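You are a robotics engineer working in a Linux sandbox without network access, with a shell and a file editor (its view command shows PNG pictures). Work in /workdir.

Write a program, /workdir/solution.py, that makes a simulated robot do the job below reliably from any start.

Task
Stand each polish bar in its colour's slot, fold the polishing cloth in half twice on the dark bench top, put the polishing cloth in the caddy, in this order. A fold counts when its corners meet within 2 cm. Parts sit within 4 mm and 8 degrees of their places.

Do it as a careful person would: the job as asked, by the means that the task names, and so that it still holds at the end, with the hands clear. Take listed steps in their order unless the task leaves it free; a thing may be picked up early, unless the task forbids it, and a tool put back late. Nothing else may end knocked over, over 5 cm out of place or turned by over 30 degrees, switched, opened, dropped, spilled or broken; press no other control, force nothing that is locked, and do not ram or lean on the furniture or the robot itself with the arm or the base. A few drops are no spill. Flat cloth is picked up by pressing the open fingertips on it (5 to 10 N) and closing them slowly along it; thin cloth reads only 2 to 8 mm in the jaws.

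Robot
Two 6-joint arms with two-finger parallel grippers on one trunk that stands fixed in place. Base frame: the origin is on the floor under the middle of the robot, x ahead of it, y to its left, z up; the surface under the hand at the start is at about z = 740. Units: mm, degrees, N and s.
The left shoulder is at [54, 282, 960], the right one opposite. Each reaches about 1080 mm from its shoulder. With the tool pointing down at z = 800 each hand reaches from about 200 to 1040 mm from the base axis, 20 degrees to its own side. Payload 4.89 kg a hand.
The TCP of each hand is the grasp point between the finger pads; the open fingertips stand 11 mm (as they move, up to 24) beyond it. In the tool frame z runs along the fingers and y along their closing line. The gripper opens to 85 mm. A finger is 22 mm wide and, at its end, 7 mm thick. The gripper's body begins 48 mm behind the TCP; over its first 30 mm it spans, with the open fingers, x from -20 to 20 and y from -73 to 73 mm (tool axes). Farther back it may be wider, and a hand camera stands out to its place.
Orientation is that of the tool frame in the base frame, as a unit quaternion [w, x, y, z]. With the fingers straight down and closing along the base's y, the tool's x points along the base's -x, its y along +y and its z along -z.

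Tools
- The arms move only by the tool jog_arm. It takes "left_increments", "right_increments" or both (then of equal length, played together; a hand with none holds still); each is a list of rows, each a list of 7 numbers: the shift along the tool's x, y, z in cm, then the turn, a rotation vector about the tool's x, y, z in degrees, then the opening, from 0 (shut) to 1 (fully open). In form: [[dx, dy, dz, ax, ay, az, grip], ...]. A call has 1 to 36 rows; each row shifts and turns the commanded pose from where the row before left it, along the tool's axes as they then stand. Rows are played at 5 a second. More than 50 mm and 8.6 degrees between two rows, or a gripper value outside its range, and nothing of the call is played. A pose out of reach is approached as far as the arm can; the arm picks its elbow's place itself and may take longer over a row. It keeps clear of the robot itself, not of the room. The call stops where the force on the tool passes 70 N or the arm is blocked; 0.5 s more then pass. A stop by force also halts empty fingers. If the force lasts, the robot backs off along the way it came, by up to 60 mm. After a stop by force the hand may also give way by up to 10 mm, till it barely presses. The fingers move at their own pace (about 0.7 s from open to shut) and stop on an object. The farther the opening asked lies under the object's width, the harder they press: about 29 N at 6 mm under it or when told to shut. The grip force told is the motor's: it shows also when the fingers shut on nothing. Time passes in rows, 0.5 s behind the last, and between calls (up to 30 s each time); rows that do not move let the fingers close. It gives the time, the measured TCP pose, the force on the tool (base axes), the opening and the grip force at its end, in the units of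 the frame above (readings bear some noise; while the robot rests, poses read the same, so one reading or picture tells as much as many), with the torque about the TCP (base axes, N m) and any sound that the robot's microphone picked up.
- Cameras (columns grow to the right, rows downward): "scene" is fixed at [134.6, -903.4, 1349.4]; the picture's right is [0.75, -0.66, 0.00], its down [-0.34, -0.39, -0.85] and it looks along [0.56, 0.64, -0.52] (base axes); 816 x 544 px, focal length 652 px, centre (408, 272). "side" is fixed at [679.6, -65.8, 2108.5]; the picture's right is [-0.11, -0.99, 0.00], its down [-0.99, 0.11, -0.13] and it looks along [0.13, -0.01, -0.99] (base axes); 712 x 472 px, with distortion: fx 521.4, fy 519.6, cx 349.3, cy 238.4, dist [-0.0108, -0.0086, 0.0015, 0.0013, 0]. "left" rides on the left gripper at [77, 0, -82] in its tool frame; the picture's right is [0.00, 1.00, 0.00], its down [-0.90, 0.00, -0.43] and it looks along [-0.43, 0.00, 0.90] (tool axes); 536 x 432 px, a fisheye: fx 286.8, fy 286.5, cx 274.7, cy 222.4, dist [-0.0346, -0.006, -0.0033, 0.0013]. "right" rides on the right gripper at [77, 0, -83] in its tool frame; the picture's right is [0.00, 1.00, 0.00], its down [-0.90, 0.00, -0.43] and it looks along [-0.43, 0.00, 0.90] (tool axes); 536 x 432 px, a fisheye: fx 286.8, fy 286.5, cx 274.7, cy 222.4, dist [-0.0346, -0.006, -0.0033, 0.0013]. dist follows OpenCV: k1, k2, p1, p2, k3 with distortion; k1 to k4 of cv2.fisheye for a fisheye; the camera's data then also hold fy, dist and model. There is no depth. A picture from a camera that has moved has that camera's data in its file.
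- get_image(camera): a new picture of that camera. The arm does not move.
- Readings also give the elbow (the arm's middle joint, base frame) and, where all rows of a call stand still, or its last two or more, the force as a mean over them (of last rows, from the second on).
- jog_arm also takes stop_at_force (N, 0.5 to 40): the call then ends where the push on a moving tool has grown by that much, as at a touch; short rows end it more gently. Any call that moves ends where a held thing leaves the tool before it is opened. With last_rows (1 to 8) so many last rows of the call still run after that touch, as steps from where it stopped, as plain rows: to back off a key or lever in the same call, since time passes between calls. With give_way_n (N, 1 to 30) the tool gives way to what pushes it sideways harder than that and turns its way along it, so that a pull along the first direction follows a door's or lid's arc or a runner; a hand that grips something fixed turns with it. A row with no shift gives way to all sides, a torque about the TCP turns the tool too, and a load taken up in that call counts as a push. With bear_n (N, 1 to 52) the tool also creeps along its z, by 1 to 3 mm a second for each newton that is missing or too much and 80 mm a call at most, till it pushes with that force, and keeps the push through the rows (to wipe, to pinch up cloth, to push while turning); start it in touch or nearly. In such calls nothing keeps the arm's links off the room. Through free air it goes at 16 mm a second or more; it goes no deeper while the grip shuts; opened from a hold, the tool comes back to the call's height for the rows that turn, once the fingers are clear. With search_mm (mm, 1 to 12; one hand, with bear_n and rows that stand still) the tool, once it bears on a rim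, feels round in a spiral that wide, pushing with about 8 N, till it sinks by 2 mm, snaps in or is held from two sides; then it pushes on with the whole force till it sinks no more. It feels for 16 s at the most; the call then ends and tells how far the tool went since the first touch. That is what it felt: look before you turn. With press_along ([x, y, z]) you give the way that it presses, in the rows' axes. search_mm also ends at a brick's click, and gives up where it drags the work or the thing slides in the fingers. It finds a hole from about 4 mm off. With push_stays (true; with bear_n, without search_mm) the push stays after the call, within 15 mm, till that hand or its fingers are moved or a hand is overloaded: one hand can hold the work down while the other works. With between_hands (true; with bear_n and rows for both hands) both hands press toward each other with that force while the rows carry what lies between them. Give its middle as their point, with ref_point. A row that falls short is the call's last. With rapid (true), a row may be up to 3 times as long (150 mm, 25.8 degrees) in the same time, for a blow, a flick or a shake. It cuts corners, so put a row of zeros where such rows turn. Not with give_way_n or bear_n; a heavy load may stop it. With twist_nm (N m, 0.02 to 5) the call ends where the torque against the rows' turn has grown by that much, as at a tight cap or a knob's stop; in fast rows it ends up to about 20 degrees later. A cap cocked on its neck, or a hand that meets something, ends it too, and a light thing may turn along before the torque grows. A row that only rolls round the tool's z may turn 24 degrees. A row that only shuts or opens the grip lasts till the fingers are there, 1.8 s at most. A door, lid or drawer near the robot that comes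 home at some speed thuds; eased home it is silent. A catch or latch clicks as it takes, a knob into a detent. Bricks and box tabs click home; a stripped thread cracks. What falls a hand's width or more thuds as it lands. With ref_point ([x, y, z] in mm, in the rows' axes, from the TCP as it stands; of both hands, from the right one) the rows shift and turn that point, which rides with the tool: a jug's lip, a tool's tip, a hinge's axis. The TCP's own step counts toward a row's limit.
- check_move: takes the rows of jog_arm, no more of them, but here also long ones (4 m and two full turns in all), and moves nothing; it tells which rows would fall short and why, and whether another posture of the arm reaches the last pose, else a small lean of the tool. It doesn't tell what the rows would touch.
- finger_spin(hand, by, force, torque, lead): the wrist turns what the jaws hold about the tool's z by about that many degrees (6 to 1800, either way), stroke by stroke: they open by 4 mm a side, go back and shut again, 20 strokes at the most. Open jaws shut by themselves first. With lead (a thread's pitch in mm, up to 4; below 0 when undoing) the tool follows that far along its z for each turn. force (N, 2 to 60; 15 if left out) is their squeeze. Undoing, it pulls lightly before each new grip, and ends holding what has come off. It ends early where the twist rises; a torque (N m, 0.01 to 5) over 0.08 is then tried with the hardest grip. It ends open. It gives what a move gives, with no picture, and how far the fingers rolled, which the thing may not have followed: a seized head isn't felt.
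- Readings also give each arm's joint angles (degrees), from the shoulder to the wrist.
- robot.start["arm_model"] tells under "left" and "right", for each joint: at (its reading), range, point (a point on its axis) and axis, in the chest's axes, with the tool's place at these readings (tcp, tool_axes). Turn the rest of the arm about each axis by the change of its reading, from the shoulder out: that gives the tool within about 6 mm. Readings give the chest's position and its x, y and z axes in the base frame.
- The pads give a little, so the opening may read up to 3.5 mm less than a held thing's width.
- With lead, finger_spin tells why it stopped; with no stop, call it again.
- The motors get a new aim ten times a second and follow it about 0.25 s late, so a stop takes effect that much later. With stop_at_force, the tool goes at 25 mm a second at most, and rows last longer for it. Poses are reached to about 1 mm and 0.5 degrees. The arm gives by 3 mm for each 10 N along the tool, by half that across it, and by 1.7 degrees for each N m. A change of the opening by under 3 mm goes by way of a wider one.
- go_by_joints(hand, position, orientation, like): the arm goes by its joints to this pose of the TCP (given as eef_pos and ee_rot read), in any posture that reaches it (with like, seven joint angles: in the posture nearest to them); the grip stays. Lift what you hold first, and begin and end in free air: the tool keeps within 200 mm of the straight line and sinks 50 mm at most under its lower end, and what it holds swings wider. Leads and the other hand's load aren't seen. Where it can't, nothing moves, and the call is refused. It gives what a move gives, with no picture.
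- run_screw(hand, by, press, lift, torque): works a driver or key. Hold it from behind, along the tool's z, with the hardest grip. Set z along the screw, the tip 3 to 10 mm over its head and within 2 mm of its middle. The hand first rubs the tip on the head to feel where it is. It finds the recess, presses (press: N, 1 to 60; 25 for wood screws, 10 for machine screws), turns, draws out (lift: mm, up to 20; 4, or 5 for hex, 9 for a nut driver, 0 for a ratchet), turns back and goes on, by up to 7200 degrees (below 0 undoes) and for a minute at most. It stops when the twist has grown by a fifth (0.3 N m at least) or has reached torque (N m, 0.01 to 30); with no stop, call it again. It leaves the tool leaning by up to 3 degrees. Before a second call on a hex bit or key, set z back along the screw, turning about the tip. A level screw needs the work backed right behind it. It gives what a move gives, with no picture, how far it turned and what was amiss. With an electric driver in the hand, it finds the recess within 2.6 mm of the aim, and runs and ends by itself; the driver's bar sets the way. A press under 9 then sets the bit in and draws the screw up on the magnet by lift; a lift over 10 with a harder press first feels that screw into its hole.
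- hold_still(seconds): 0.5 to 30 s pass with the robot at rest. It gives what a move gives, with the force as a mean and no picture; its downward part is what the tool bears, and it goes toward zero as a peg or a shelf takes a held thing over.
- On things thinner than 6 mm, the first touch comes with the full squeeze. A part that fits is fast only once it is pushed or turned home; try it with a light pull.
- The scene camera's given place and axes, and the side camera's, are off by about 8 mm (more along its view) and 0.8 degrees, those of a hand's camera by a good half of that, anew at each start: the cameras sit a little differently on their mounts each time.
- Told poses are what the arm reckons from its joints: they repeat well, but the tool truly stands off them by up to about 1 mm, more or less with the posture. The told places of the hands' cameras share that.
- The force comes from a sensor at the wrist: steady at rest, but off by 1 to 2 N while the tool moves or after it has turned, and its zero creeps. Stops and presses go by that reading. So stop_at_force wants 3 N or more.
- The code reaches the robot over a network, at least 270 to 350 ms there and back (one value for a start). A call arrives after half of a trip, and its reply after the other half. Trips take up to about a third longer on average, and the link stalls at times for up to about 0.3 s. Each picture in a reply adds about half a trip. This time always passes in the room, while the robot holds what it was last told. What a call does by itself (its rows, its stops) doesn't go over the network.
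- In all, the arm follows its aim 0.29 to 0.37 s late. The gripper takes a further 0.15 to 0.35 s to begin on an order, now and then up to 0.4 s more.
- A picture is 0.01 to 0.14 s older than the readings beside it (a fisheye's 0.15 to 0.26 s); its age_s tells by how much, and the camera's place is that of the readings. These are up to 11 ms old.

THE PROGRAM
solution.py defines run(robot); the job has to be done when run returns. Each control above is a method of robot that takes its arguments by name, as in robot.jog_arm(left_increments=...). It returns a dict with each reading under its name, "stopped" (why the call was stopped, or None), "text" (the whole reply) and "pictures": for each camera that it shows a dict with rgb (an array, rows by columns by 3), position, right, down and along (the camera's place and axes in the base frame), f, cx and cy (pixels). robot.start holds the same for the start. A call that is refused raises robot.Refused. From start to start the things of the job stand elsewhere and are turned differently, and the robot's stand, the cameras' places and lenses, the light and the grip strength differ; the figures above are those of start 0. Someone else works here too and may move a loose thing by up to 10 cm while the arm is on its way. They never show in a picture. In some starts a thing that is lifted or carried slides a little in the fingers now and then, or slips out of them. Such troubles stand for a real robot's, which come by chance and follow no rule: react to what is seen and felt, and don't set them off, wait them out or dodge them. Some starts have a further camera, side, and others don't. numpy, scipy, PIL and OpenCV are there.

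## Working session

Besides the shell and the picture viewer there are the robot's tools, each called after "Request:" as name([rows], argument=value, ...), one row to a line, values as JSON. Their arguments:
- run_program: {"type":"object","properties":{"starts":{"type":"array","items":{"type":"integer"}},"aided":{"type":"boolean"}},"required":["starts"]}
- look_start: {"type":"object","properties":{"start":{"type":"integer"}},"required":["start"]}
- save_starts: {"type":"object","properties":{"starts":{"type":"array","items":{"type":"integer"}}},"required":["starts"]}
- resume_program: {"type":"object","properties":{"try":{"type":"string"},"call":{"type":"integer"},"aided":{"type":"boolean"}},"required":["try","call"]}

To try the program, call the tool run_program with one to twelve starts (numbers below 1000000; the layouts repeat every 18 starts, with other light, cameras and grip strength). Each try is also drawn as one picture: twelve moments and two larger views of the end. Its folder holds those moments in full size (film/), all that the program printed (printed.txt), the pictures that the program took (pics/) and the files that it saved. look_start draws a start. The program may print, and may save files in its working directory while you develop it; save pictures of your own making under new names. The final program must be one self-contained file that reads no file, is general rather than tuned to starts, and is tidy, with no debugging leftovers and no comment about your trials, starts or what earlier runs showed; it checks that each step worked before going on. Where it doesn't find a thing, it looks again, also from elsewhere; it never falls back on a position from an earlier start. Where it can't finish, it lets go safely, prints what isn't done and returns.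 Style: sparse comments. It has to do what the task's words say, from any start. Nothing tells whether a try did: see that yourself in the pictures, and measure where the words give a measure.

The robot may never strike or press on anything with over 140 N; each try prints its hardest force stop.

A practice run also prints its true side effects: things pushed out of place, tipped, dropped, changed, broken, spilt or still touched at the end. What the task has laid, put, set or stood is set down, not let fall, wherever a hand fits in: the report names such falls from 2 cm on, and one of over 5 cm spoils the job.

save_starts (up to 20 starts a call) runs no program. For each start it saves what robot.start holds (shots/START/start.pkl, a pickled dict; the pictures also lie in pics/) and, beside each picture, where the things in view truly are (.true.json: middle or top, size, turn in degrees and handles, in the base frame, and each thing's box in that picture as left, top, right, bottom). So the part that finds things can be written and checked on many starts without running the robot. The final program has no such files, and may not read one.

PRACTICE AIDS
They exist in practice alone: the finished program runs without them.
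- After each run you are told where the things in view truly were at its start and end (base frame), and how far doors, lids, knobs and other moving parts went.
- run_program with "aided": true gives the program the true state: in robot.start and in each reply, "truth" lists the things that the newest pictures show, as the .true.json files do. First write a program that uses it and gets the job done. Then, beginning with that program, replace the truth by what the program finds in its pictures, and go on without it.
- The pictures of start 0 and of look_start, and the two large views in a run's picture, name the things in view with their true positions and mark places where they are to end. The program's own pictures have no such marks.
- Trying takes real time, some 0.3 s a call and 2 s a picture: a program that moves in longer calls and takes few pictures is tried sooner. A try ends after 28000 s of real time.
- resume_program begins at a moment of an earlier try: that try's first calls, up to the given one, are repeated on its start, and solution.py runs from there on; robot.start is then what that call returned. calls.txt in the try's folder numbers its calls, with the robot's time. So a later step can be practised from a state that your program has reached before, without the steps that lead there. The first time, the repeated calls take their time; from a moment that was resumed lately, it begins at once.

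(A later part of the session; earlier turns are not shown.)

```bash
cd /workdir; ls; ls src dev; wc -l src/*; cat dev/build.sh; cat dev/prod.py; cat dev/m9.py
```

```text
dev
pics
prod_v1.py
runs
shots
solution.py
src
src_v1
src_v2
src_v3
src_v4
src_v5
src_v6
src_v7
start0
dev:
build.sh
cam.py
core0.py
drep.py
e1.py
e2.py
e3.py
e4.py
harness.py
inslot.pkl
lg.sh
m0.png
m1.png
m1.py
m10.py
m11.py
m2.png
m2.py
m3.py
m4.py
m5.py
m6.py
m7.py
m8.py
m9.py
mock.py
mock2.py
mont.py
off.py
prod.py
ps.py
rays.txt
rep.py
rk.py
shapes.py
sheet.py
snap.sh
sub.py
sum.py
sum2.py
t.png
t1.py
t10.py
t11.py
t12.py
t13.py
t14.py
t15.py
t16.py
t17.py
t18.py
t19.py
t2.png
t2.py
t20.py
t21.py
t22.py
t23.py
t24.py
t25.py
t26.py
t27.py
t28.py
t3.py
t30.py
t31.py
t32.py
t33.py
t34.py
t35.py
t36.py
t4.py
t5.py
t6.py
t7.py
t8.py
t9.py
tile.py
track.pkl
x1.py
x2.py
x3.py
x4.py

src:
a_geom.py
b_fit.py
c_arms.py
d_bars.py
e_shape.py
f_cloth.py
g_run.py
  196 src/a_geom.py
  292 src/b_fit.py
  134 src/c_arms.py
  478 src/d_bars.py
  103 src/e_shape.py
  421 src/f_cloth.py
   29 src/g_run.py
 1653 total
#!/bin/sh
cd /workdir; cat src/[a-z]_*.py dev/harness.py "$@" > solution.py; python3 -c "import ast;ast.parse(open('solution.py').read())"
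import glob,re,ast
s=''.join(open(p).read() for p in sorted(glob.glob('/workdir/src/[a-z]_*.py')))
out=[l for l in s.split('\n') if not re.match(r'\s*(note|dbg|draw_shape)\(',l)]
s='\n'.join(out).replace(' and not FORCE_REDO.pop()','').replace(' and not FORCE_CHECK.pop()','')
s=s.replace('''        shape = Shape(views, Plan((self.edge - 80, y - 400), (x + 420, y + 400), 1.5))
        return shape
''','''        return Shape(views, Plan((self.edge - 80, y - 400), (x + 420, y + 400), 1.5))
''')
t=ast.parse(s)
open('/workdir/solution.py','w').write(s)
names=[n.id for n in ast.walk(t) if isinstance(n,ast.Name) and isinstance(n.ctx,ast.Load)]+[n.attr for n in ast.walk(t) if isinstance(n,ast.Attribute) and isinstance(n.ctx,ast.Load)]
defs={n.name for n in ast.walk(t) if isinstance(n,(ast.FunctionDef,ast.ClassDef))}|{n.id for n in ast.walk(t) if isinstance(n,ast.Name) and isinstance(n.ctx,ast.Store)}|{n.attr for n in ast.walk(t) if isinstance(n,ast.Attribute) and isinstance(n.ctx,ast.Store)}
args={a.arg for n in ast.walk(t) if isinstance(n,ast.arguments) for a in n.args+n.kwonlyargs+[x for x in (n.vararg,n.kwarg) if x]}
imps={(a.asname or a.name) for n in ast.walk(t) if isinstance(n,(ast.Import,ast.ImportFrom)) for a in n.names}
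import builtins
print('unused',sorted((defs|imps)-set(names)))
print('undefined',sorted({n.id for n in ast.walk(t) if isinstance(n,ast.Name)}-defs-args-imps-set(dir(builtins))))
for f in ast.walk(t):
    if isinstance(f,ast.FunctionDef):
        st={n.id for n in ast.walk(f) if isinstance(n,ast.Name) and isinstance(n.ctx,ast.Store)}|{a.arg for a in f.args.args}
        ld={n.id for n in ast.walk(f) if isinstance(n,ast.Name) and isinstance(n.ctx,ast.Load)}
        if st-ld-{'_','self'}: print('unused local',f.name,st-ld-{'_','self'})
print(len(s.split('\n')),'lines; longest',max(map(len,s.split('\n'))), 'over 130:',sum(len(l)>130 for l in s.split('\n')))
def main(robot):
    job(robot)
```

```bash
cd /workdir; cat src/a_geom.py src/b_fit.py
```

```text
"""Pack the polishing kit: bars into their slots, cloth spread, folded twice and laid in the caddy."""
import contextlib
import itertools

import cv2
import numpy as np
from scipy import ndimage
from scipy.optimize import least_squares, linear_sum_assignment
from scipy.spatial.transform import Rotation

HANDS = ("left", "right")
UP = np.array([0.0, 0.0, 1.0])
BENCH = 740.0

COLOURS = ("black", "brown", "white", "green", "blue", "red")
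TONES = {  # log(red / green), log(blue / green) and their spreads
    "black": (0.05, -0.03, 0.12, 0.12), "brown": (0.38, -0.36, 0.09, 0.15), "white": (0.03, -0.07, 0.11, 0.14),
    "green": (-0.48, -0.45, 0.24, 0.24), "blue": (-0.31, 0.42, 0.2, 0.26), "red": (1.02, -0.1, 0.42, 0.24),
    "wood": (0.29, -0.42, 0.16, 0.22), "bench": (0.0, 0.0, 0.08, 0.1),
}

BAR, BAR_ROUNDING = np.array([36.0, 26.0, 75.0]), 2.5
CADDY = np.array([274.0, 224.0, 36.0])  # its x points to the row of slots
CADDY_FLOOR = 8.0
TRAY_X, TRAY = -23.0, np.array([212.0, 208.0])
SLOT_X, SLOT = 109.5, np.array([39.0, 29.0])
SLOT_YS = 35.0 * np.arange(2.5, -3, -1)


class Failure(Exception):
    pass


# ---------------------------------------------------------------- geometry

def unit(v):
    v = np.asarray(v, float)
    return v / np.maximum(np.linalg.norm(v, axis=-1, keepdims=True), 1e-9)


def heading(degrees):
    a = np.radians(degrees)
    return np.array([np.cos(a), np.sin(a), 0.0])


def bearing(v):
    return float(np.degrees(np.arctan2(v[1], v[0])))


def wrap(degrees, period=360.0):
    return (degrees + period / 2) % period - period / 2


def dist(a, b):
    return float(np.linalg.norm(np.asarray(a, float) - b))


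def at(xy, z):
    return np.array([xy[0], xy[1], z], float)


def turn(vector):
    return Rotation.from_rotvec(vector, degrees=True).as_matrix()


def rotvec(R):
    return Rotation.from_matrix(R).as_rotvec(degrees=True)


def tool(yaw=0.0, lean=0.0, roll=0.0):
    """Fingers down, the camera looking along heading yaw; lean swings them toward it, roll to its left."""
    return turn(yaw * UP) @ turn([roll, 0, 0]) @ turn([0, -lean, 0]) @ np.diag([-1.0, 1.0, -1.0])


def tip_length(width):
    return float(np.interp(width, [0, 20, 42, 60, 85], [24, 23.6, 21.6, 18.5, 11]))


def box_points(xs, ys, zs):
    return np.array(list(itertools.product(xs, ys, zs)), float)


# ---------------------------------------------------------------- pictures

class View:
    """A picture of a hand camera with the tool pose at which it was taken."""

    def __init__(self, hand, picture, tcp, axes, width, error):
        self.hand, self.tcp, self.axes, self.width = hand, tcp, axes, width
        self.rgb = np.ascontiguousarray(picture["rgb"], np.uint8)
        self.focal = np.array([picture["f"], picture.get("fy", picture["f"])])
        self.centre = np.array([picture["cx"], picture["cy"]])
        self.fisheye = picture.get("model") == "fisheye"
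        self.k = np.array(picture.get("dist", np.zeros(5)), float)
        frame = np.column_stack([picture["right"], picture["down"], picture["along"]])
        self.told = np.array(picture["position"], float), Rotation.from_matrix(frame).as_matrix()
        self.correct(error)
        self.colour = cv2.GaussianBlur(self.rgb.astype(np.float32), (0, 0), 0.7)
        self.tones = self._tones()
        self._maps = {}

    def corrected(self, error):
        position, frame = self.told
        return position + frame @ error[:3], frame @ turn(error[3:])

    def correct(self, error):
        self.position, self.frame = self.corrected(error)
        self.clear = self._clear_mask()

    def _radius(self, theta):
        t = theta * theta
        return theta * (1 + t * (self.k[0] + t * (self.k[1] + t * (self.k[2] + t * self.k[3]))))

    def project(self, points, pose=None):
        position, frame = pose or (self.position, self.frame)
        c = (np.asarray(points, float) - position) @ frame
        r = np.maximum(np.hypot(c[..., 0], c[..., 1]), 1e-9)
        theta = np.minimum(np.arctan2(r, c[..., 2]), 1.5)
        radius = self._radius(theta) if self.fisheye else np.tan(theta)
        return self.centre + self.focal * c[..., :2] * (radius / r)[..., None]

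    def outline(self, points):
        """Pixel outline of the convex hull of the points."""
        a, b = np.triu_indices(len(points), 1)
        t = np.linspace(0, 1, 5)[:, None, None]
        pixels = self.project(points[a] * t + points[b] * (1 - t)).reshape(-1, 2)
        return cv2.convexHull(np.round(pixels).astype(np.int32))

    def _clear_mask(self):
        clear = np.zeros(self.rgb.shape[:2], np.uint8)
        cv2.circle(clear, self.centre.astype(int).tolist(), int(0.99 * self.focal[0]), 1, -1)
        w, tip = self.width / 2, tip_length(self.width)
        parts = [box_points((-38, 32), (-40, 40), (-70, -52))]
        for s in (-1, 1):
            parts.append(box_points((-13, 13), (s * (w - 1), s * (w + 16)), (tip + 1.5, tip - 42)))
            parts.append(np.vstack([box_points((-19, 19), (s * w, s * (w + 33)), (tip - 30, tip - 50)),
                                    box_points((-22, 22), (s * 8, s * 76), (-62, -72))]))
        for part in parts:
            cv2.fillConvexPoly(clear, self.outline(self.tcp + part @ self.axes.T), 0)
        return clear

    def _tones(self):
        """Red and blue against green, and lightness, as logarithms relative to the bench top."""
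        log = np.log(self.colour + 4)
        pixels = self.project(Plan((660, -560), (1020, 560), 8).points(BENCH))
        seen = self.sample(log, pixels)[self.sees(pixels)]
        seen = seen[(np.ptp(seen, axis=1) < 0.25) & (seen.mean(1) > 4.0)]
        log -= np.median(seen, 0) if len(seen) > 20 else np.float32(4.95)
        return np.dstack([log[..., 0] - log[..., 1], log[..., 2] - log[..., 1], log.mean(2)])

    def likeness(self, name):
        """How much each pixel looks like the named colour, from 0 to 1."""
        if name not in self._maps:
            red, blue, light = np.moveaxis(self.tones, -1, 0)
            if name == "cloth":
                value = np.clip((-blue - np.maximum(1.5 * red, -3 * red)) / 0.36, 0, 1) * (light > -1.3)
            else:
                r, b, r_spread, b_spread = TONES[name]
                value = np.exp(-0.5 * (((red - r) / r_spread) ** 2 + ((blue - b) / b_spread) ** 2) ** 2)
            if name == "black":
                value *= np.clip((-light - 0.15) / 0.35, 0, 1)
            elif name == "white":
                value *= np.clip((light - 1.5 * blue - 0.08) / 0.22, 0, 1)
            self._maps[name] = value.astype(np.float32)
        return self._maps[name]

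    def forget(self):
        self._maps.clear()

    def sample(self, image, pixels):
        flat = np.asarray(pixels, np.float32).reshape(-1, 2)
        padded = np.pad(flat, ((0, 1024 - len(flat) % 1024), (0, 0))).reshape(-1, 1024, 2)
        values = cv2.remap(image, padded, None, cv2.INTER_LINEAR, borderValue=0)
        values = values.reshape(-1, *image.shape[2:])[:len(flat)]
        return values.reshape(*np.shape(pixels)[:-1], *image.shape[2:])

    def sees(self, pixels):
        return self.sample(self.clear * 255, pixels) > 250


class Plan:
    """A raster over the bench as seen from above: rows run along x, columns along y."""

    def __init__(self, low, high, step):
        self.low, self.step = np.array(low, float), step
        self.xy = np.stack(np.meshgrid(*(np.arange(a, b, step) for a, b in zip(low, high)), indexing="ij"), -1)
        self.shape = self.xy.shape[:2]

    def points(self, z):
        return np.concatenate([self.xy, np.full((*self.shape, 1), z)], -1)

    def place(self, col_row):
        return self.low + np.asarray(col_row, float)[..., ::-1] * self.step

    def cell(self, xy):
        return ((np.asarray(xy, float)[..., :2] - self.low) / self.step)[..., ::-1]


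# ---------------------------------------------------------------- rigid things

def tray_room(local):
    """How far points in the caddy's frame are inside the walls of its tray."""
    return (TRAY / 2 - np.abs(local[..., :2] - (TRAY_X, 0))).min(-1)


class Box:
    """A rigid thing with the edges by which it is fitted to pictures."""

    def __init__(self, name, size, centre, axes, spacing, rounding=0.0):
        self.name, self.size, self.centre, self.axes = name, size, np.array(centre, float), axes
        self.rounding, self.quality, self.frame = rounding, 0.0, np.eye(3)
        self.edges = []
        for k in range(3):
            i, j = (k + 1) % 3, (k + 2) % 3
            for a, b in itertools.product((-1, 1), repeat=2):
                n, m = a * np.eye(3)[i], b * np.eye(3)[j]
                self.add_edge((n + m) * size / 2, np.eye(3)[k] * size, spacing, n, m)

    def add_edge(self, middle, span, spacing, face, other_face):
        count = max(int(np.linalg.norm(span) / spacing), 3)
        for t in (np.arange(count) + 0.5) / count - 0.5:
            self.edges.append([middle + 0.88 * t * span, unit(span), face, other_face])

    @property
    def yaw(self):
        return bearing(self.axes[:, 0])

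    def world(self, local):
        return self.centre + np.asarray(local, float) @ self.axes.T

    def local(self, points):
        return (np.asarray(points, float) - self.centre) @ self.axes

    def corners(self):
        return self.world(box_points(*[(-s / 2, s / 2) for s in self.size]))

    def gap(self, points):
        return np.linalg.norm(np.maximum(np.abs(self.local(points)) - self.size / 2, 0), axis=-1)

    def hides(self, eye, points):
        start, half = self.local(eye), self.size / 2 + 1.0
        run = self.local(points) - start
        run[np.abs(run) < 1e-6] = 1e-6
        t0, t1 = (-half - start) / run, (half - start) / run
        enter, leave = np.minimum(t0, t1).max(-1), np.maximum(t0, t1).min(-1)
        hidden = (enter < leave) & (enter < 0.985) & (leave > 0)
        if self.name == "wood":
            hidden &= np.minimum(tray_room(start + run), tray_room(start + enter[..., None] * run)) < 0
        return hidden

    def moved(self, change):
        return self.centre + self.frame @ change[:3], turn(self.frame @ change[3:]) @ self.axes


def make_bar(name, centre, axes):
    return Box(name, BAR, centre, axes, 3.5, BAR_ROUNDING)


def make_caddy(xy, yaw):
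    caddy = Box("wood", CADDY, at(xy, BENCH + CADDY[2] / 2), turn(yaw * UP), 9)
    openings = [((TRAY_X, 0), TRAY, 12)] + [((SLOT_X, y), SLOT, 6) for y in SLOT_YS]
    for middle, size, spacing in openings:
        for k, side in itertools.product((0, 1), (-1, 1)):
            offset = np.eye(3)[k] * side * size[k] / 2
            caddy.add_edge(at(middle, CADDY[2] / 2) + offset, np.eye(3)[1 - k] * size[1 - k], spacing, UP, UP)
    foot_of_labels = np.array([TRAY_X + TRAY[0] / 2, 0, CADDY_FLOOR - CADDY[2] / 2])
    caddy.add_edge(foot_of_labels, TRAY[1] * heading(90), 6, heading(180), heading(180))
    return caddy


def visible_edges(view, box, others, outline_only=False):
    """Points on the box's edges that the view shows: (model points, pixels, outward normals, on outline)."""
    local, along, face, other_face = np.moveaxis(np.array(box.edges), 1, 0)
    sight = unit(box.local(view.position) - local)
    facing = np.stack([(sight * face).sum(1), (sight * other_face).sum(1)])
    outline = (facing.max(0) > 0.08) & (facing.min(0) < -0.03)
    keep = outline.copy() if outline_only else outline | (facing.min(0) > 0.12)
    bulge = unit(face * np.abs(facing[1])[:, None] + other_face * np.abs(facing[0])[:, None])
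    local = local + box.rounding * (bulge - face - other_face)
    points = box.world(local)
    pixels = view.project(points)
    normal = unit(view.project(box.world(local + along)) - pixels)[:, ::-1] * [1, -1]
    inward = view.project(box.world(local - face - other_face)) - pixels
    normal *= np.where((inward * normal).sum(1) > 0, -1, 1)[:, None]
    keep &= view.sees(pixels) & (np.linalg.norm(points - view.position, axis=1) < 620)
    for other in others:
        if other is not box:
            keep &= ~other.hides(view.position, points)
    return local[keep], pixels[keep], normal[keep], outline[keep]


def edge_marks(view, box, others, reach, by_likeness):
    """Where the picture shows the box's edges: (model points, picture normals, offsets, found, on outline)."""
    edges = visible_edges(view, box, others, by_likeness)
    steps = np.arange(-reach - 1.5, reach + 1.6, 0.5)
    line = edges[1][:, None] + edges[2][:, None] * steps[:, None]
    keep = view.sees(line).all(1)
    local, pixels, normal, outline, line = (part[keep] for part in (*edges, line))
    if by_likeness:
        profile = view.sample(view.likeness(box.name), line)
        strength, floor = profile[:, :-4] - profile[:, 4:], 0.15
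    else:
        profile = view.sample(view.colour, line)
        strength, floor = np.linalg.norm(profile[:, :-2] - profile[:, 2:], axis=-1)[:, 1:-1], 4.0
    steps = steps[2:-2]
    best = (strength * np.exp(-0.5 * (steps / (1.2 * reach)) ** 2))[:, 1:-1].argmax(1) + 1
    before, peak, after = (strength[np.arange(len(best)), best + d] for d in (-1, 0, 1))
    shift = np.clip(0.5 * (after - before) / np.maximum(2 * peak - before - after, 1e-6), -1, 1)
    found = (peak > floor) & (np.abs(shift) < 1)
    return local, normal, (pixels * normal).sum(1) + steps[best] + 0.5 * shift, found, outline


def snap(view, box, others, changes):
    """Applies that one of the changes which lays the box's edges best on the picture's."""
    local, _, normal, _ = visible_edges(view, box, others)
    if len(local):
        poses = [box.moved(change) for change in changes]
        pixels = view.project([centre + local @ axes.T for centre, axes in poses])
        step = view.sample(view.colour, pixels + 1.5 * normal) - view.sample(view.colour, pixels - 1.5 * normal)
        score = (np.minimum(np.linalg.norm(step, axis=-1), 35) * view.sees(pixels)).mean(1)
        box.centre, box.axes = poses[score.argmax()]


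RESTING, LOOSE = np.array([30, 30, 0, 0, 0, 30.0]), np.full(6, 15.0)
ROUGH = ((10, True), (5, True), (2.5, False), (1.5, False))
FINE = ((3, False), (1.5, False))


def fit_boxes(views, boxes, others=(), stages=ROUGH, freedom=RESTING, errors=None):
    """Moves the boxes onto their edges in the views; with errors, also corrects the cameras' mounts."""
    free = np.flatnonzero(freedom)
    spread = np.concatenate([np.tile([5, 5, 5, 0.5, 0.5, 0.5], 2 * (errors is not None)), np.tile(freedom[free], len(boxes))])
    first = 12 * (errors is not None)
    for reach, by_likeness in stages:
        marks = []
        for view in views:
            parts = [edge_marks(view, box, [*boxes, *others], reach, by_likeness) for box in boxes]
            owner = np.concatenate([np.full(p[3].sum(), k) for k, p in enumerate(parts)])
            marks.append((view, owner, *(np.concatenate([p[i][p[3]] for p in parts]) for i in range(3))))

        def poses(x):
            changes = np.zeros((len(boxes), 6))
            changes[:, free] = x[first:].reshape(len(boxes), -1)
            return [box.moved(change) for box, change in zip(boxes, changes)]

        def residuals(x):
            centres, axes = map(np.array, zip(*poses(x)))
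            out = [0.3 * x / spread]
            for view, owner, local, normal, offset in marks:
                pose = view.corrected(x[:12].reshape(2, 6)[HANDS.index(view.hand)]) if first else None
                points = centres[owner] + np.einsum("nij,nj->ni", axes[owner], local)
                out.append((view.project(points, pose) * normal).sum(1) - offset)
            return np.concatenate(out)

        x = np.zeros(len(spread))
        if first:
            x[:12] = np.concatenate([errors[hand] for hand in HANDS])
        x = least_squares(residuals, x, loss="cauchy", f_scale=0.3 * reach, max_nfev=12, x_scale=spread, ftol=1e-4).x
        for box, pose in zip(boxes, poses(x)):
            box.centre, box.axes = pose
        if first:
            errors.update(zip(HANDS, x[:12].reshape(2, 6)))
            for view in views:
                view.correct(errors[view.hand])
    for box in boxes:
        box.quality = fit_quality(views, box, [*boxes, *others])


def fit_quality(views, box, others):
    """Share of the visible outline that lies on an edge, times how well the colour inside agrees."""
    hits, inside = [], []
    for view in views:
        local, normal, offset, found, outline = edge_marks(view, box, others, 2.5, False)
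        if outline.any():
            miss = np.abs((view.project(box.world(local)) * normal).sum(1) - offset)
            hits.append((found & (miss < 1.3))[outline])
            inset = local[outline] - 4 * np.sign(local[outline]) * (np.abs(local[outline]) > box.size / 2 - 2.5)
            inside.append(view.sample(view.likeness(box.name), view.project(box.world(inset))))
    if sum(map(len, hits)) < 12:
        return 0.0
    return float(np.concatenate(hits).mean() * min(1, np.concatenate(inside).mean() / 0.55))


def agreement(views, name, points, others=()):
    """Mean likeness over the views of points shaped (..., samples, 3); nearer views count more."""
    total, weights = 0.0, 0.0
    for view in views:
        pixels = view.project(points)
        weight = view.sees(pixels) * np.minimum(1, (300 / np.linalg.norm(points - view.position, axis=-1)) ** 3)
        for other in others:
            weight = weight * ~other.hides(view.position, points)
        total = total + (weight * view.sample(view.likeness(name), pixels)).sum(-1)
        weights = weights + weight.sum(-1)
    return total / (weights + 0.08 * points.shape[-2])


def within_cloth(views, points, others=()):
    """Whether every view of a point shows cloth there."""
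    seen, inside = np.zeros(points.shape[:-1], int), np.ones(points.shape[:-1], bool)
    for view in views:
        pixels = view.project(points)
        sees = view.sees(pixels)
        for other in others:
            sees &= ~other.hides(view.position, points)
        seen += sees
        inside &= ~sees | (view.sample(view.likeness("cloth"), pixels) > 0.5)
    return inside & (seen > 0)


def peaks(score, count, radius):
    tops = np.argwhere((score == ndimage.maximum_filter(score, radius)) & (score > 0.12))
    return sorted(map(tuple, tops), key=lambda cell: -score[cell])[:count]


STANDING = [(np.eye(3), 0)]  # the bar's axes and how high its lowest corner is off the floor
LYING = [(turn(90 * axis), 0) for axis in np.eye(3)[:2]]
ASKEW = [(turn(sign * angle * axis), lift) for axis in np.eye(3)[:2] for sign in (1, -1)
         for angle, lift in ((65, 0), (70, 16), (40, 0), (12, 14))]
ASKEW += [(rest, lift) for rest, _ in STANDING + LYING for lift in (14, 28, 75)]


def find_bar(views, name, others, near=None, rests=STANDING):
    """Places within reach where the bar of this colour may be, the likeliest first."""
    plan = Plan((570, -720), (1150, 680), 6) if near is None else Plan(near[:2] - 150, near[:2] + 150, 5)
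    caddy = next((box for box in others if box.name == "wood"), None)
    bars = [box for box in others if box is not caddy]
    results = []
    for rest, lift in rests:
        height = np.abs(rest[2]) @ BAR
        levels = BENCH + lift + height * np.array([0.95, 0.8, 0.55, 0.3])
        score = agreement(views, name, np.stack([plan.points(z) for z in levels], -2))
        score -= ndimage.uniform_filter(score, int(130 / plan.step))
        score *= np.min([np.linalg.norm(plan.xy - shoulder[:2], axis=-1) for shoulder in SHOULDER.values()], 0) < REACH
        for cell in peaks(score, 2 if rests is ASKEW else 5, int(40 / plan.step)):
            bar = make_bar(name, at(plan.xy[cell], BENCH + lift + height / 2), rest)
            if caddy and caddy.gap(at(bar.centre, BENCH + 10)) == 0:
                bar.centre[2] += CADDY_FLOOR
            shifts = box_points(np.arange(-16, 17, 4), np.arange(-16, 17, 4), [0]) * (1 if rests is STANDING else 1.5)
            inner = box_points(*[np.linspace(3 - s / 2, s / 2 - 3, 3) for s in BAR]) @ rest.T
            turns = np.array([turn(a * UP) for a in range(0, 180, 12)])
            points = bar.centre + shifts[:, None, None] + np.einsum("aij,nj->ani", turns, inner)
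            fits = ndimage.uniform_filter1d(agreement(views, name, points), 2, axis=1, mode="wrap")
            i, a = np.unravel_index(fits.argmax(), fits.shape)
            bar.centre, bar.axes = bar.centre + shifts[i], turns[a] @ rest
            if all(dist(bar.centre, other.centre) > 20 for other in bars):
                bar.quality = fits.max()
                results.append((bar, fits.max() * score[cell]))
    return [bar for bar, _ in sorted(results, key=lambda r: -r[1])]


def find_caddy(views):
    """Finds the square wooden tray, then on which of its sides the slots are."""
    plan = Plan((520, -800), (1300, 760), 6)
    wood, bench = (agreement(views, name, plan.points(BENCH + 22)[..., None, :]) for name in ("wood", "bench"))
    grid = (np.indices((65, 65)).transpose(1, 2, 0) - 32) * plan.step
    matches = []
    for yaw in range(0, 90, 5):
        beyond = np.abs(grid @ turn(yaw * UP)[:2, :2]).max(-1) - CADDY[1] / 2
        inner, ring = beyond < 0, (beyond > 8) & (beyond < 30)
        score = cv2.filter2D(wood - bench, -1, inner / inner.sum() - ring / ring.sum())
        matches.append((score.max(), yaw, *plan.xy.reshape(-1, 2)[score.argmax()]))
    score, yaw, *xy = max(matches)
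    if score < 0.6:
        return None
    band = box_points(np.arange(80, 137, 4), np.arange(-104, 105, 4), [12])
    choices = [make_caddy(xy - TRAY_X * heading(a)[:2], a) for a in wrap(yaw + np.arange(0, 360, 90))]
    for choice in choices:
        fit_boxes(views, [choice], stages=((12, True),) + ROUGH[:3])
    note('caddy choices', score, *choices)
    return max(choices, key=lambda c: c.quality + sum(agreement(views, name, c.world(band)) for name in ("green", "blue", "red")))


def slot_colours(views, caddy):
    marks = box_points((86.5, 133), (-9, 0, 9), [CADDY[2] / 2])
    points = caddy.world(marks + np.outer(SLOT_YS, [0, 1, 0])[:, None])
    votes = np.array([agreement(views, name, points) for name in COLOURS])
    names, slots = linear_sum_assignment(-votes)
    return {COLOURS[n]: SLOT_YS[s] for n, s in zip(names, slots)}


def refit_bar(views, bar, others, turns, freedom=RESTING):
    """The best of several fits that begin at different turns."""
    fits = [make_bar(bar.name, bar.centre, turn(a * UP) @ bar.axes) for a in turns]
    for fit in fits:
        fit_boxes(views, [fit], others, freedom=freedom)
        if fit.quality > 0.9:
            break
    return max(fits, key=lambda fit: fit.quality)
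```

```bash
cd /workdir; cat src/c_arms.py src/e_shape.py src/g_run.py dev/harness.py
```

```text
# ---------------------------------------------------------------- arms

SIDE = {"left": 1.0, "right": -1.0}
OTHER = {"left": "right", "right": "left"}
SHOULDER = {hand: np.array([60.0, 420.0 * side, 960.0]) for hand, side in SIDE.items()}
TRAVEL_Z, REACH = 925.0, 985.0


def pose(point, yaw=0.0, lean=0.0, roll=0.0):
    return np.array([*point, yaw, lean, roll], float)


def shifted(p, offset):
    return p + np.array([*offset, 0, 0, 0])


def raised(p, z):
    return shifted(p, (0, 0, max(z - p[2], 0)))


def parked(hand, yaw):
    return pose((560, 480 * SIDE[hand], 1000), np.clip(yaw, -90, 90))


def angles_of(axes, near_yaw=0.0):
    yaw, roll, pitch = Rotation.from_matrix(axes @ tool()).as_euler("ZXY", degrees=True)
    return near_yaw + wrap(yaw - near_yaw), -pitch, roll


def reach_margin(hand, p):
    """Millimetres of stretch, or degrees of joint travel, that the arm has left at this pose."""
    side, axes = SIDE[hand], tool(*p[3:6])
    wrist = p[:3] - 242 * axes[:, 2] - SHOULDER[hand]
    azimuth = bearing(wrist) + side * np.degrees(np.arcsin(min(134 / np.hypot(*wrist[:2]), 1)))
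    normal = heading(azimuth + 90)
    link = unit(np.cross(axes[:, 2], normal))
    stretch = np.linalg.norm((wrist - 100 * link) @ np.column_stack([heading(azimuth), UP]))
    spin = np.degrees(np.arctan2(axes[:, 1] @ link, -axes[:, 0] @ link))
    tilt = np.degrees(np.arcsin(abs(axes[:, 2] @ normal)))
    return min(800 - stretch, stretch - 210, 160 - abs(spin), 165 - abs(p[3] - azimuth), 65 - tilt)


def reaches(hand, *poses):
    return all(reach_margin(hand, p) > 0 for p in poses)


class Arms:
    """Moves the hands through poses (x, y, z, yaw, lean, roll); a seventh number is the opening in mm."""

    def __init__(self, robot):
        self.robot = robot
        self.errors = {hand: np.zeros(6) for hand in HANDS}
        self.pose = {hand: np.zeros(6) for hand in HANDS}
        self._note(robot.start, {})
        self.opening = {hand: min(self.width(hand), 85.0) for hand in HANDS}

    def _note(self, reply, near_yaws):
        self.reply = reply
        for hand in HANDS:
            w, *vector = reply[hand + "_ee_rot"]
            axes = Rotation.from_quat([*vector, w]).as_matrix()
            self.pose[hand] = pose(reply[hand + "_eef_pos"], *angles_of(axes, near_yaws.get(hand, self.pose[hand][3])))

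    def width(self, hand):
        return float(self.reply[hand + "_gripper_width"])

    def force(self, hand):
        return np.array(self.reply[hand + "_wrist_force"], float)

    def axes(self, hand):
        return tool(*self.pose[hand][3:])

    def move(self, paths, step=42.0, spin=8.0, least=1, **options):
        """Plays the hands' paths together; returns why the robot stopped early, or None."""
        now = {hand: np.append(self.pose[hand], self.opening[hand]) for hand in paths}
        rows, yaws = {hand: [] for hand in paths}, {hand: [] for hand in paths}
        for k in range(max(map(len, paths.values()))):
            goals = {hand: np.append(path[min(k, len(path) - 1)], now[hand][6])[:7] for hand, path in paths.items()}
            count = int(np.ceil(max(least, *(dist(goals[h][:3], now[h][:3]) / step for h in paths),
                                    *(np.abs(goals[h] - now[h])[3:6].sum() / spin for h in paths))))
            for hand in paths:
                for a, b in itertools.pairwise(np.linspace(now[hand], goals[hand], count + 1)):
                    axes = tool(*a[3:6])
                    rows[hand].append([*((b - a)[:3] @ axes / 10), *rotvec(axes.T @ tool(*b[3:6])), np.clip(b[6] / 85, 0, 1)])
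                    yaws[hand].append(b[3])
            now = goals
        total = len(next(iter(rows.values())))
        for part in np.array_split(np.arange(total), -(-total // 36)):
            chunk = {hand: np.array(rows[hand])[part] for hand in paths}
            reply = self.robot.jog_arm(**{h + "_increments": c.tolist() for h, c in chunk.items()}, **options)
            self._note(reply, {hand: (self.pose[hand][3] + yaws[hand][part[-1]]) / 2 for hand in paths})
            self.opening.update({hand: 85 * c[-1, 6] for hand, c in chunk.items()})
            if self.reply["stopped"]:
                return self.reply["stopped"]
        return None

    def go(self, hand, *path, **options):
        return self.move({hand: path}, **options)

    def grip(self, hand, opening):
        return self.go(hand, np.append(self.pose[hand], opening))

    def route(self, hand, goal, height=TRAVEL_Z):
        """Up, across and down to the goal; the high parts are drawn in where the arm is too short."""
        corners = []
        for end in (self.pose[hand], goal):
            corner = raised(end[:6], height)
            for _ in range(40):
                if reaches(hand, corner):
                    break
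                corner = shifted(corner, -4 * heading(bearing(corner[:3] - SHOULDER[hand])))
            corners.append(np.append(corner, end[6:]))
        return [*corners, goal]

    def travel(self, goals, height=TRAVEL_Z, park=True, **options):
        goals = dict(goals)
        if park and len(goals) == 1:
            (hand, goal), = goals.items()
            idle = OTHER[hand]
            if SIDE[idle] * (self.pose[idle][1] - goal[1]) < 420:
                goals[idle] = parked(idle, self.pose[idle][3])
        for retry in (True, False):
            stop = self.move({hand: self.route(hand, goal, height) for hand, goal in goals.items()}, **options)
            short = any(dist(self.pose[hand][:3], goal[:3]) > 25 for hand, goal in goals.items())
            if not (retry and short and "blocked" in (stop or "blocked")):
                return stop
            note('UNTANGLE', stop)
            self.move({hand: [shifted(self.pose[hand], (0, 90 * SIDE[hand], 30))] for hand in goals})

    def look(self, hand):
        picture = self.robot.get_image(camera=hand)["pictures"][hand]
        return View(hand, picture, self.pose[hand][:3].copy(), self.axes(hand), self.width(hand), self.errors[hand])


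# ---------------------------------------------------------------- seeing the cloth

def fit_line(points):
    middle = points.mean(0)
    way = np.linalg.svd(points - middle, full_matrices=False)[2][0]
    return middle, way * np.sign(way @ (points[-1] - points[0]))


def cross(a, b):
    return a[0] * b[1] - a[1] * b[0]


def resampled(ring, step):
    """The closed outline, smoothed, counter-clockwise and in even steps."""
    if cv2.contourArea(ring.astype(np.float32), oriented=True) < 0:
        ring = ring[::-1]
    ring = ndimage.gaussian_filter1d(ring, 1.0, axis=0, mode="wrap")
    ring = np.vstack([ring, ring[:1]])
    run = np.concatenate([[0], np.cumsum(np.linalg.norm(np.diff(ring, axis=0), axis=1))])
    return np.column_stack([np.interp(np.arange(0, run[-1], step), run, column) for column in ring.T])


class Shape:
    """The cloth from above; each spot is taken from the view that is most nearly over it."""

    def __init__(self, views, plan, level=BENCH + 1, least=0.5):
        self.plan, points = plan, plan.points(level)
        best, cloth = np.full(plan.shape, np.inf), np.zeros(plan.shape, bool)
        for view in views:
            pixels = view.project(points)
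            slant = np.linalg.norm(plan.xy - view.position[:2], axis=-1) / (view.position[2] - level)
            better = view.sees(pixels) & (slant < best)
            cloth[better], best[better] = view.sample(view.likeness("cloth"), pixels[better]) > least, slant[better]
        cloth = cv2.morphologyEx(cloth.astype(np.uint8), cv2.MORPH_OPEN, np.ones((3, 3), np.uint8))
        contours = cv2.findContours(cloth, cv2.RETR_EXTERNAL, cv2.CHAIN_APPROX_NONE)[0]
        self.area = max(map(cv2.contourArea, contours), default=0) * plan.step ** 2
        self.found = self.area > 3000
        if self.found:
            contour = max(contours, key=cv2.contourArea)
            self.outline = resampled(plan.place(contour[:, 0]), 1.5)
            self.depth = plan.step * ndimage.distance_transform_edt(cv2.fillPoly(0 * cloth, [contour], 1))
            self.centre = plan.xy[self.depth > 0].mean(0)

    def near(self):
        """The middle of the side nearest the robot."""
        front = self.outline[self.outline[:, 0] < self.outline[:, 0].min() + 110]
        return np.array([front[:, 0].min(), (front[:, 1].min() + front[:, 1].max()) / 2])

    def extreme(self, way):
        return self.outline[(self.outline @ heading(way)[:2]).argmax()]

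    def inside(self, wanted, margin):
        """The spot near the wanted one that has about this much cloth on all sides."""
        cost = np.linalg.norm((self.plan.xy - wanted) * (2, 1), axis=-1) + 4 * np.maximum(margin - self.depth, 0)
        return self.plan.xy[self.depth > 0][cost[self.depth > 0].argmin()]

    def corner(self, way):
        """The corner toward this bearing as its two sides give it, and a measure in mm of how spoilt it is."""
        point = self.extreme(way)
        for _ in range(3):
            ring = np.roll(self.outline, -np.linalg.norm(self.outline - point, axis=1).argmin(), 0)
            (a, u), (b, v) = fit_line(ring[14:50]), fit_line(ring[-14:-50:-1])
            point = a + u * cross(b - a, v) / max(cross(u, v), 0.3)
        skew = abs(np.degrees(np.arctan2(cross(u, v), u @ v)) - 90)
        return point, np.linalg.norm(self.outline - point, axis=1).min() + max(skew - 14, 0)

    def front(self):
        """The left and the right one of the corners nearest the robot, and their flaws."""
        return map(np.array, zip(self.corner(135), self.corner(-135)))

    def box(self):
        """The sides of the smallest rectangle round the cloth, the shorter first, and the longer one's bearing."""
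        _, sides, angle = cv2.minAreaRect(self.outline.astype(np.float32))
        return sorted(sides), angle + 90 * (sides[1] > sides[0])

    def fills(self, width, length, slack=0.0):
        """Whether the cloth covers a rectangle of this size, with no layer standing out or turned under."""
        sides = np.array(self.box()[0])
        excess = sides - np.sort([width, length])
        note('CHECK', sides, excess, self.area / sides.prod(), gaps(), TC())
        return bool(-18 < excess.min() and excess.max() < 12 + slack and self.area > 0.9 * sides.prod())


def find_edge(views):
    """How far ahead the bench's front edge runs."""
    points, score = Plan((400, -150), (850, 350), 0.5).points(BENCH)[:, ::20], 0
    for view in views:
        pixels = view.project(points)
        colour, seen = view.sample(view.colour, pixels), view.sees(pixels)
        step = np.minimum(np.linalg.norm(colour[8:] - colour[:-8], axis=-1), 40)
        top = ndimage.uniform_filter1d(view.sample(view.likeness("bench"), pixels), 40, axis=0, origin=-20)[8:]
        score = score + (step * top * seen[8:] * seen[:-8]).sum(1)
    return points[4:-4, 0, 0][ndimage.gaussian_filter1d(score, 3).argmax()]


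def find_ends(views, edge):
    """Between which two y the bench top runs."""
    points = Plan((edge + 12, -1000), (edge + 100, 1000), 10).points(BENCH).swapaxes(0, 1)
    total = np.cumsum(agreement(views, "bench", points) - 0.15)
    last = (total - np.minimum.accumulate(total)).argmax()
    return points[[total[:last + 1].argmin(), last], 0, 1]


# ---------------------------------------------------------------- the job

def withdraw(bench):
    """Sets down whatever is still held and takes both hands clear."""
    arms = bench.arms
    for hand in HANDS:
        if arms.opening[hand] == 0 and arms.width(hand) > 0.6:
            over = shifted(arms.pose[hand], (max(bench.edge + 60 - arms.pose[hand][0], 0), 0, 0))
            arms.travel({hand: raised(over, BENCH + 60)}, BENCH + 100, park=False)
            arms.go(hand, shifted(over, (0, 0, BENCH + 30 - over[2])), step=5, stop_at_force=6)
            arms.grip(hand, arms.width(hand) + 16)
    arms.travel({hand: np.append(pose((600, 330 * SIDE[hand], 1030)), 85) for hand in HANDS})


def run(robot):
    bench = Bench(Arms(robot))
    to_do = ["stand the bars in their slots", "fold the cloth twice and put it in the caddy"]
    try:
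        bench.find_all()
        place_bars(bench)
        to_do.pop(0)
        Cloth(bench).pack()
        print("The bars stand in their slots and the folded cloth lies in the caddy.")
    except Exception as trouble:
        print(f"Not done: {'; '.join(to_do)} ({trouble})")
    finally:
        withdraw(bench)


# ---- dev harness
import os, pickle, time, traceback
_log = open('log.txt', 'a')
START = int(''.join(ch for ch in os.getcwd().split('start')[-1].split('_')[0] if ch.isdigit()) or 0)
TRUTH = {}
LIMIT = 4200
VIEWS = []
def _fmt(x):
    if isinstance(x, Box):
        t = TRUTH.get('caddy' if x.name == 'wood' else x.name + ' polish bar')
        s = f"{x.name}{x.centre.round(1).tolist()} yaw{x.yaw:.1f} q{x.quality:.2f}"
        if t: s += f" E{(x.centre - t['centre']).round(1).tolist()},{wrap(x.yaw - t['yaw'] - 90, 180):.1f},tilt{t.get('tilt')}"
        return s
    if isinstance(x, np.ndarray): return str(x.round(1).tolist())
    if isinstance(x, float): return f'{x:.2f}'
    return str(x)
def note(*a):
    print('   #', *map(_fmt, a), file=_log, flush=True)
class Spy:
    def __init__(s, robot):
        s.r = robot; s.start = robot.start; s.Refused = robot.Refused; s.n = 0; s.t0 = time.time(); s.take(robot.start)
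    def take(s, r):
        for t in r.get('truth', []) or []:
            if 'centre' in t: TRUTH[t['name']] = t
    def jog_arm(s, **k):
        if time.time() - s.t0 > LIMIT: raise RuntimeError('dev limit')
        r = s.r.jog_arm(**k); s.n += 1; s.take(r)
        o = {a: b for a, b in k.items() if 'incr' not in a}
        for h in HANDS:
            if h + '_increments' in k:
                print(f"[{s.n}] t={r['time']:.0f}/{time.time()-s.t0:.0f} {h[0]} n={len(k[h+'_increments'])} p={r[h+'_eef_pos']} F={r[h+'_wrist_force']} w={r[h+'_gripper_width']} gf={r[h+'_gripper_force']}".replace(', ', ','), o or '', (r['stopped'] or '')[:70], file=_log, flush=True)
        return r
    def get_image(s, **k):
        r = s.r.get_image(**k); s.n += 1; s.take(r)
        c = [(np.array(x['own_corners']).astype(int).tolist(), x['lies_open'], x['top_z']) for x in r.get('truth', []) or [] if 'cloth' in x['name']]
        print(f'[{s.n}] look', k['camera'], str(c).replace(', ', ','), file=_log, flush=True)
        s.shot = r
        return r
    def __getattr__(s, k): return getattr(s.r, k)
_look = Arms.look
def _spy_look(self, hand):
    v = _look(self, hand)
    with open('views.pkl', 'ab') as f:
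        pickle.dump(dict(n=self.robot.n, hand=hand, picture=self.robot.shot['pictures'][hand], tcp=v.tcp, axes=v.axes, width=v.width, error=self.errors[hand].copy(), truth=self.robot.shot.get('truth')), f)
    return v
Arms.look = _spy_look
job = run
FORCE_REDO = [False] * 20
def run(robot):
    try:
        main(Spy(robot))
    except Exception:
        note(traceback.format_exc()); print(traceback.format_exc()[-300:])
SHAPES = [0]
def draw_shape(cloth, shape, views):
    c = TRUTH.get('polishing cloth'); plan = shape.plan; pts = plan.points(BENCH + 1)
    im = np.zeros((*plan.shape, 3), np.uint8); best = np.full(plan.shape, np.inf)
    for v in views:
        px = v.project(pts); sl = np.linalg.norm(plan.xy - v.position[:2], axis=-1) / (v.position[2] - BENCH)
        m = v.sees(px) & (sl < best); im[m] = v.sample(v.rgb, px[m])[..., ::-1]; best[m] = sl[m]
    H, W = im.shape[:2]; F = lambda xy: tuple((np.array([W - 1, H - 1]) - np.round(plan.cell(xy))).astype(int).tolist())
    if shape.found: cv2.polylines(im, [np.round(plan.cell(shape.outline)).astype(np.int32)], True, (0, 0, 255), 1)
    im = im[::-1, ::-1].copy()
    if shape.found:
        for p, f in zip(*shape.front()):
            cv2.circle(im, F(p), 3, (255, 0, 255), -1); cv2.putText(im, f'{f:.0f}', F(p + (-25, 10)), 0, .5, (255, 255, 255), 1)
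    if c:
        for k, q in enumerate(c['own_corners']):
            cv2.circle(im, F(q), 5, (0, 255, 0), 1); cv2.putText(im, f'{k}:{q[2]-740:.0f}', F(np.array(q[:2]) + (12 + 16 * k * (c['lies_open'] < .55), 20)), 0, .45, (0, 110, 0), 1)
    x = F(shape.centre)[0] if shape.found else W / 2
    im = cv2.getRectSubPix(im, (330, 330), (float(x), H - 165.5))
    n = cloth.arms.robot.n
    cv2.putText(im, f"s{START} [{n}] A{shape.area / 1000:.0f} {''.join(h[0] for h in cloth.holders)}", (3, 14), 0, .5, (255, 255, 255), 1)
def do_bars(robot):
    arms = Arms(robot); bench = Bench(arms)
    bench.find_all(); note('EDGE', bench.edge)
    save_state(bench)
    place_bars(bench)
    note('BARS DONE', robot.n)
    save_state(bench)
    return arms, bench
def save_state(bench):
    pickle.dump(dict(errors=bench.arms.errors, edge=bench.edge, caddy=(bench.caddy.centre, bench.caddy.yaw), slots=bench.slots), open('state.pkl', 'wb'))
def resume(robot, d):
    arms = Arms(robot); bench = Bench(arms)
    S = pickle.load(open('/workdir/runs/' + d + '/state.pkl', 'rb'))
    arms.errors.update(S['errors']); bench.caddy = make_caddy(*S['caddy']); bench.slots = S['slots']; bench.edge = S.get('edge', 595.0)
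    bench.bars = {n: make_bar(n, bench.slot(n), bench.caddy.axes) for n in COLOURS}
    return arms, bench
def TC(): return np.array(TRUTH['polishing cloth']['own_corners'], float) if 'polishing cloth' in TRUTH else np.zeros((4, 3))
def held(arms, hand, k):
    arms.look(hand)
    note('corner', k, 'in tool', (TC()[k] - arms.pose[hand][:3]) @ arms.axes(hand), 'w', arms.width(hand))
def dbg(arms, hands):
    for h in hands:
        arms.look(h); L = (TC() - arms.pose[h][:3]) @ arms.axes(h); k = np.linalg.norm(L - (0, 0, 20), axis=1).argsort()
        note('INTOOL', h, k[0], L[k[0]], k[1], L[k[1]], 'w', arms.width(h))
def true_k(tip, tol=9):
    e = np.linalg.norm(TC()[:, :2] - tip.point, axis=1)
    return int(e.argmin()) if e.min() < tol else None
def gaps():
    C = TC(); return ' '.join(f'{i}{j}:{dist(C[i], C[j]):.0f}' for i, j in itertools.combinations(range(4), 2))
```

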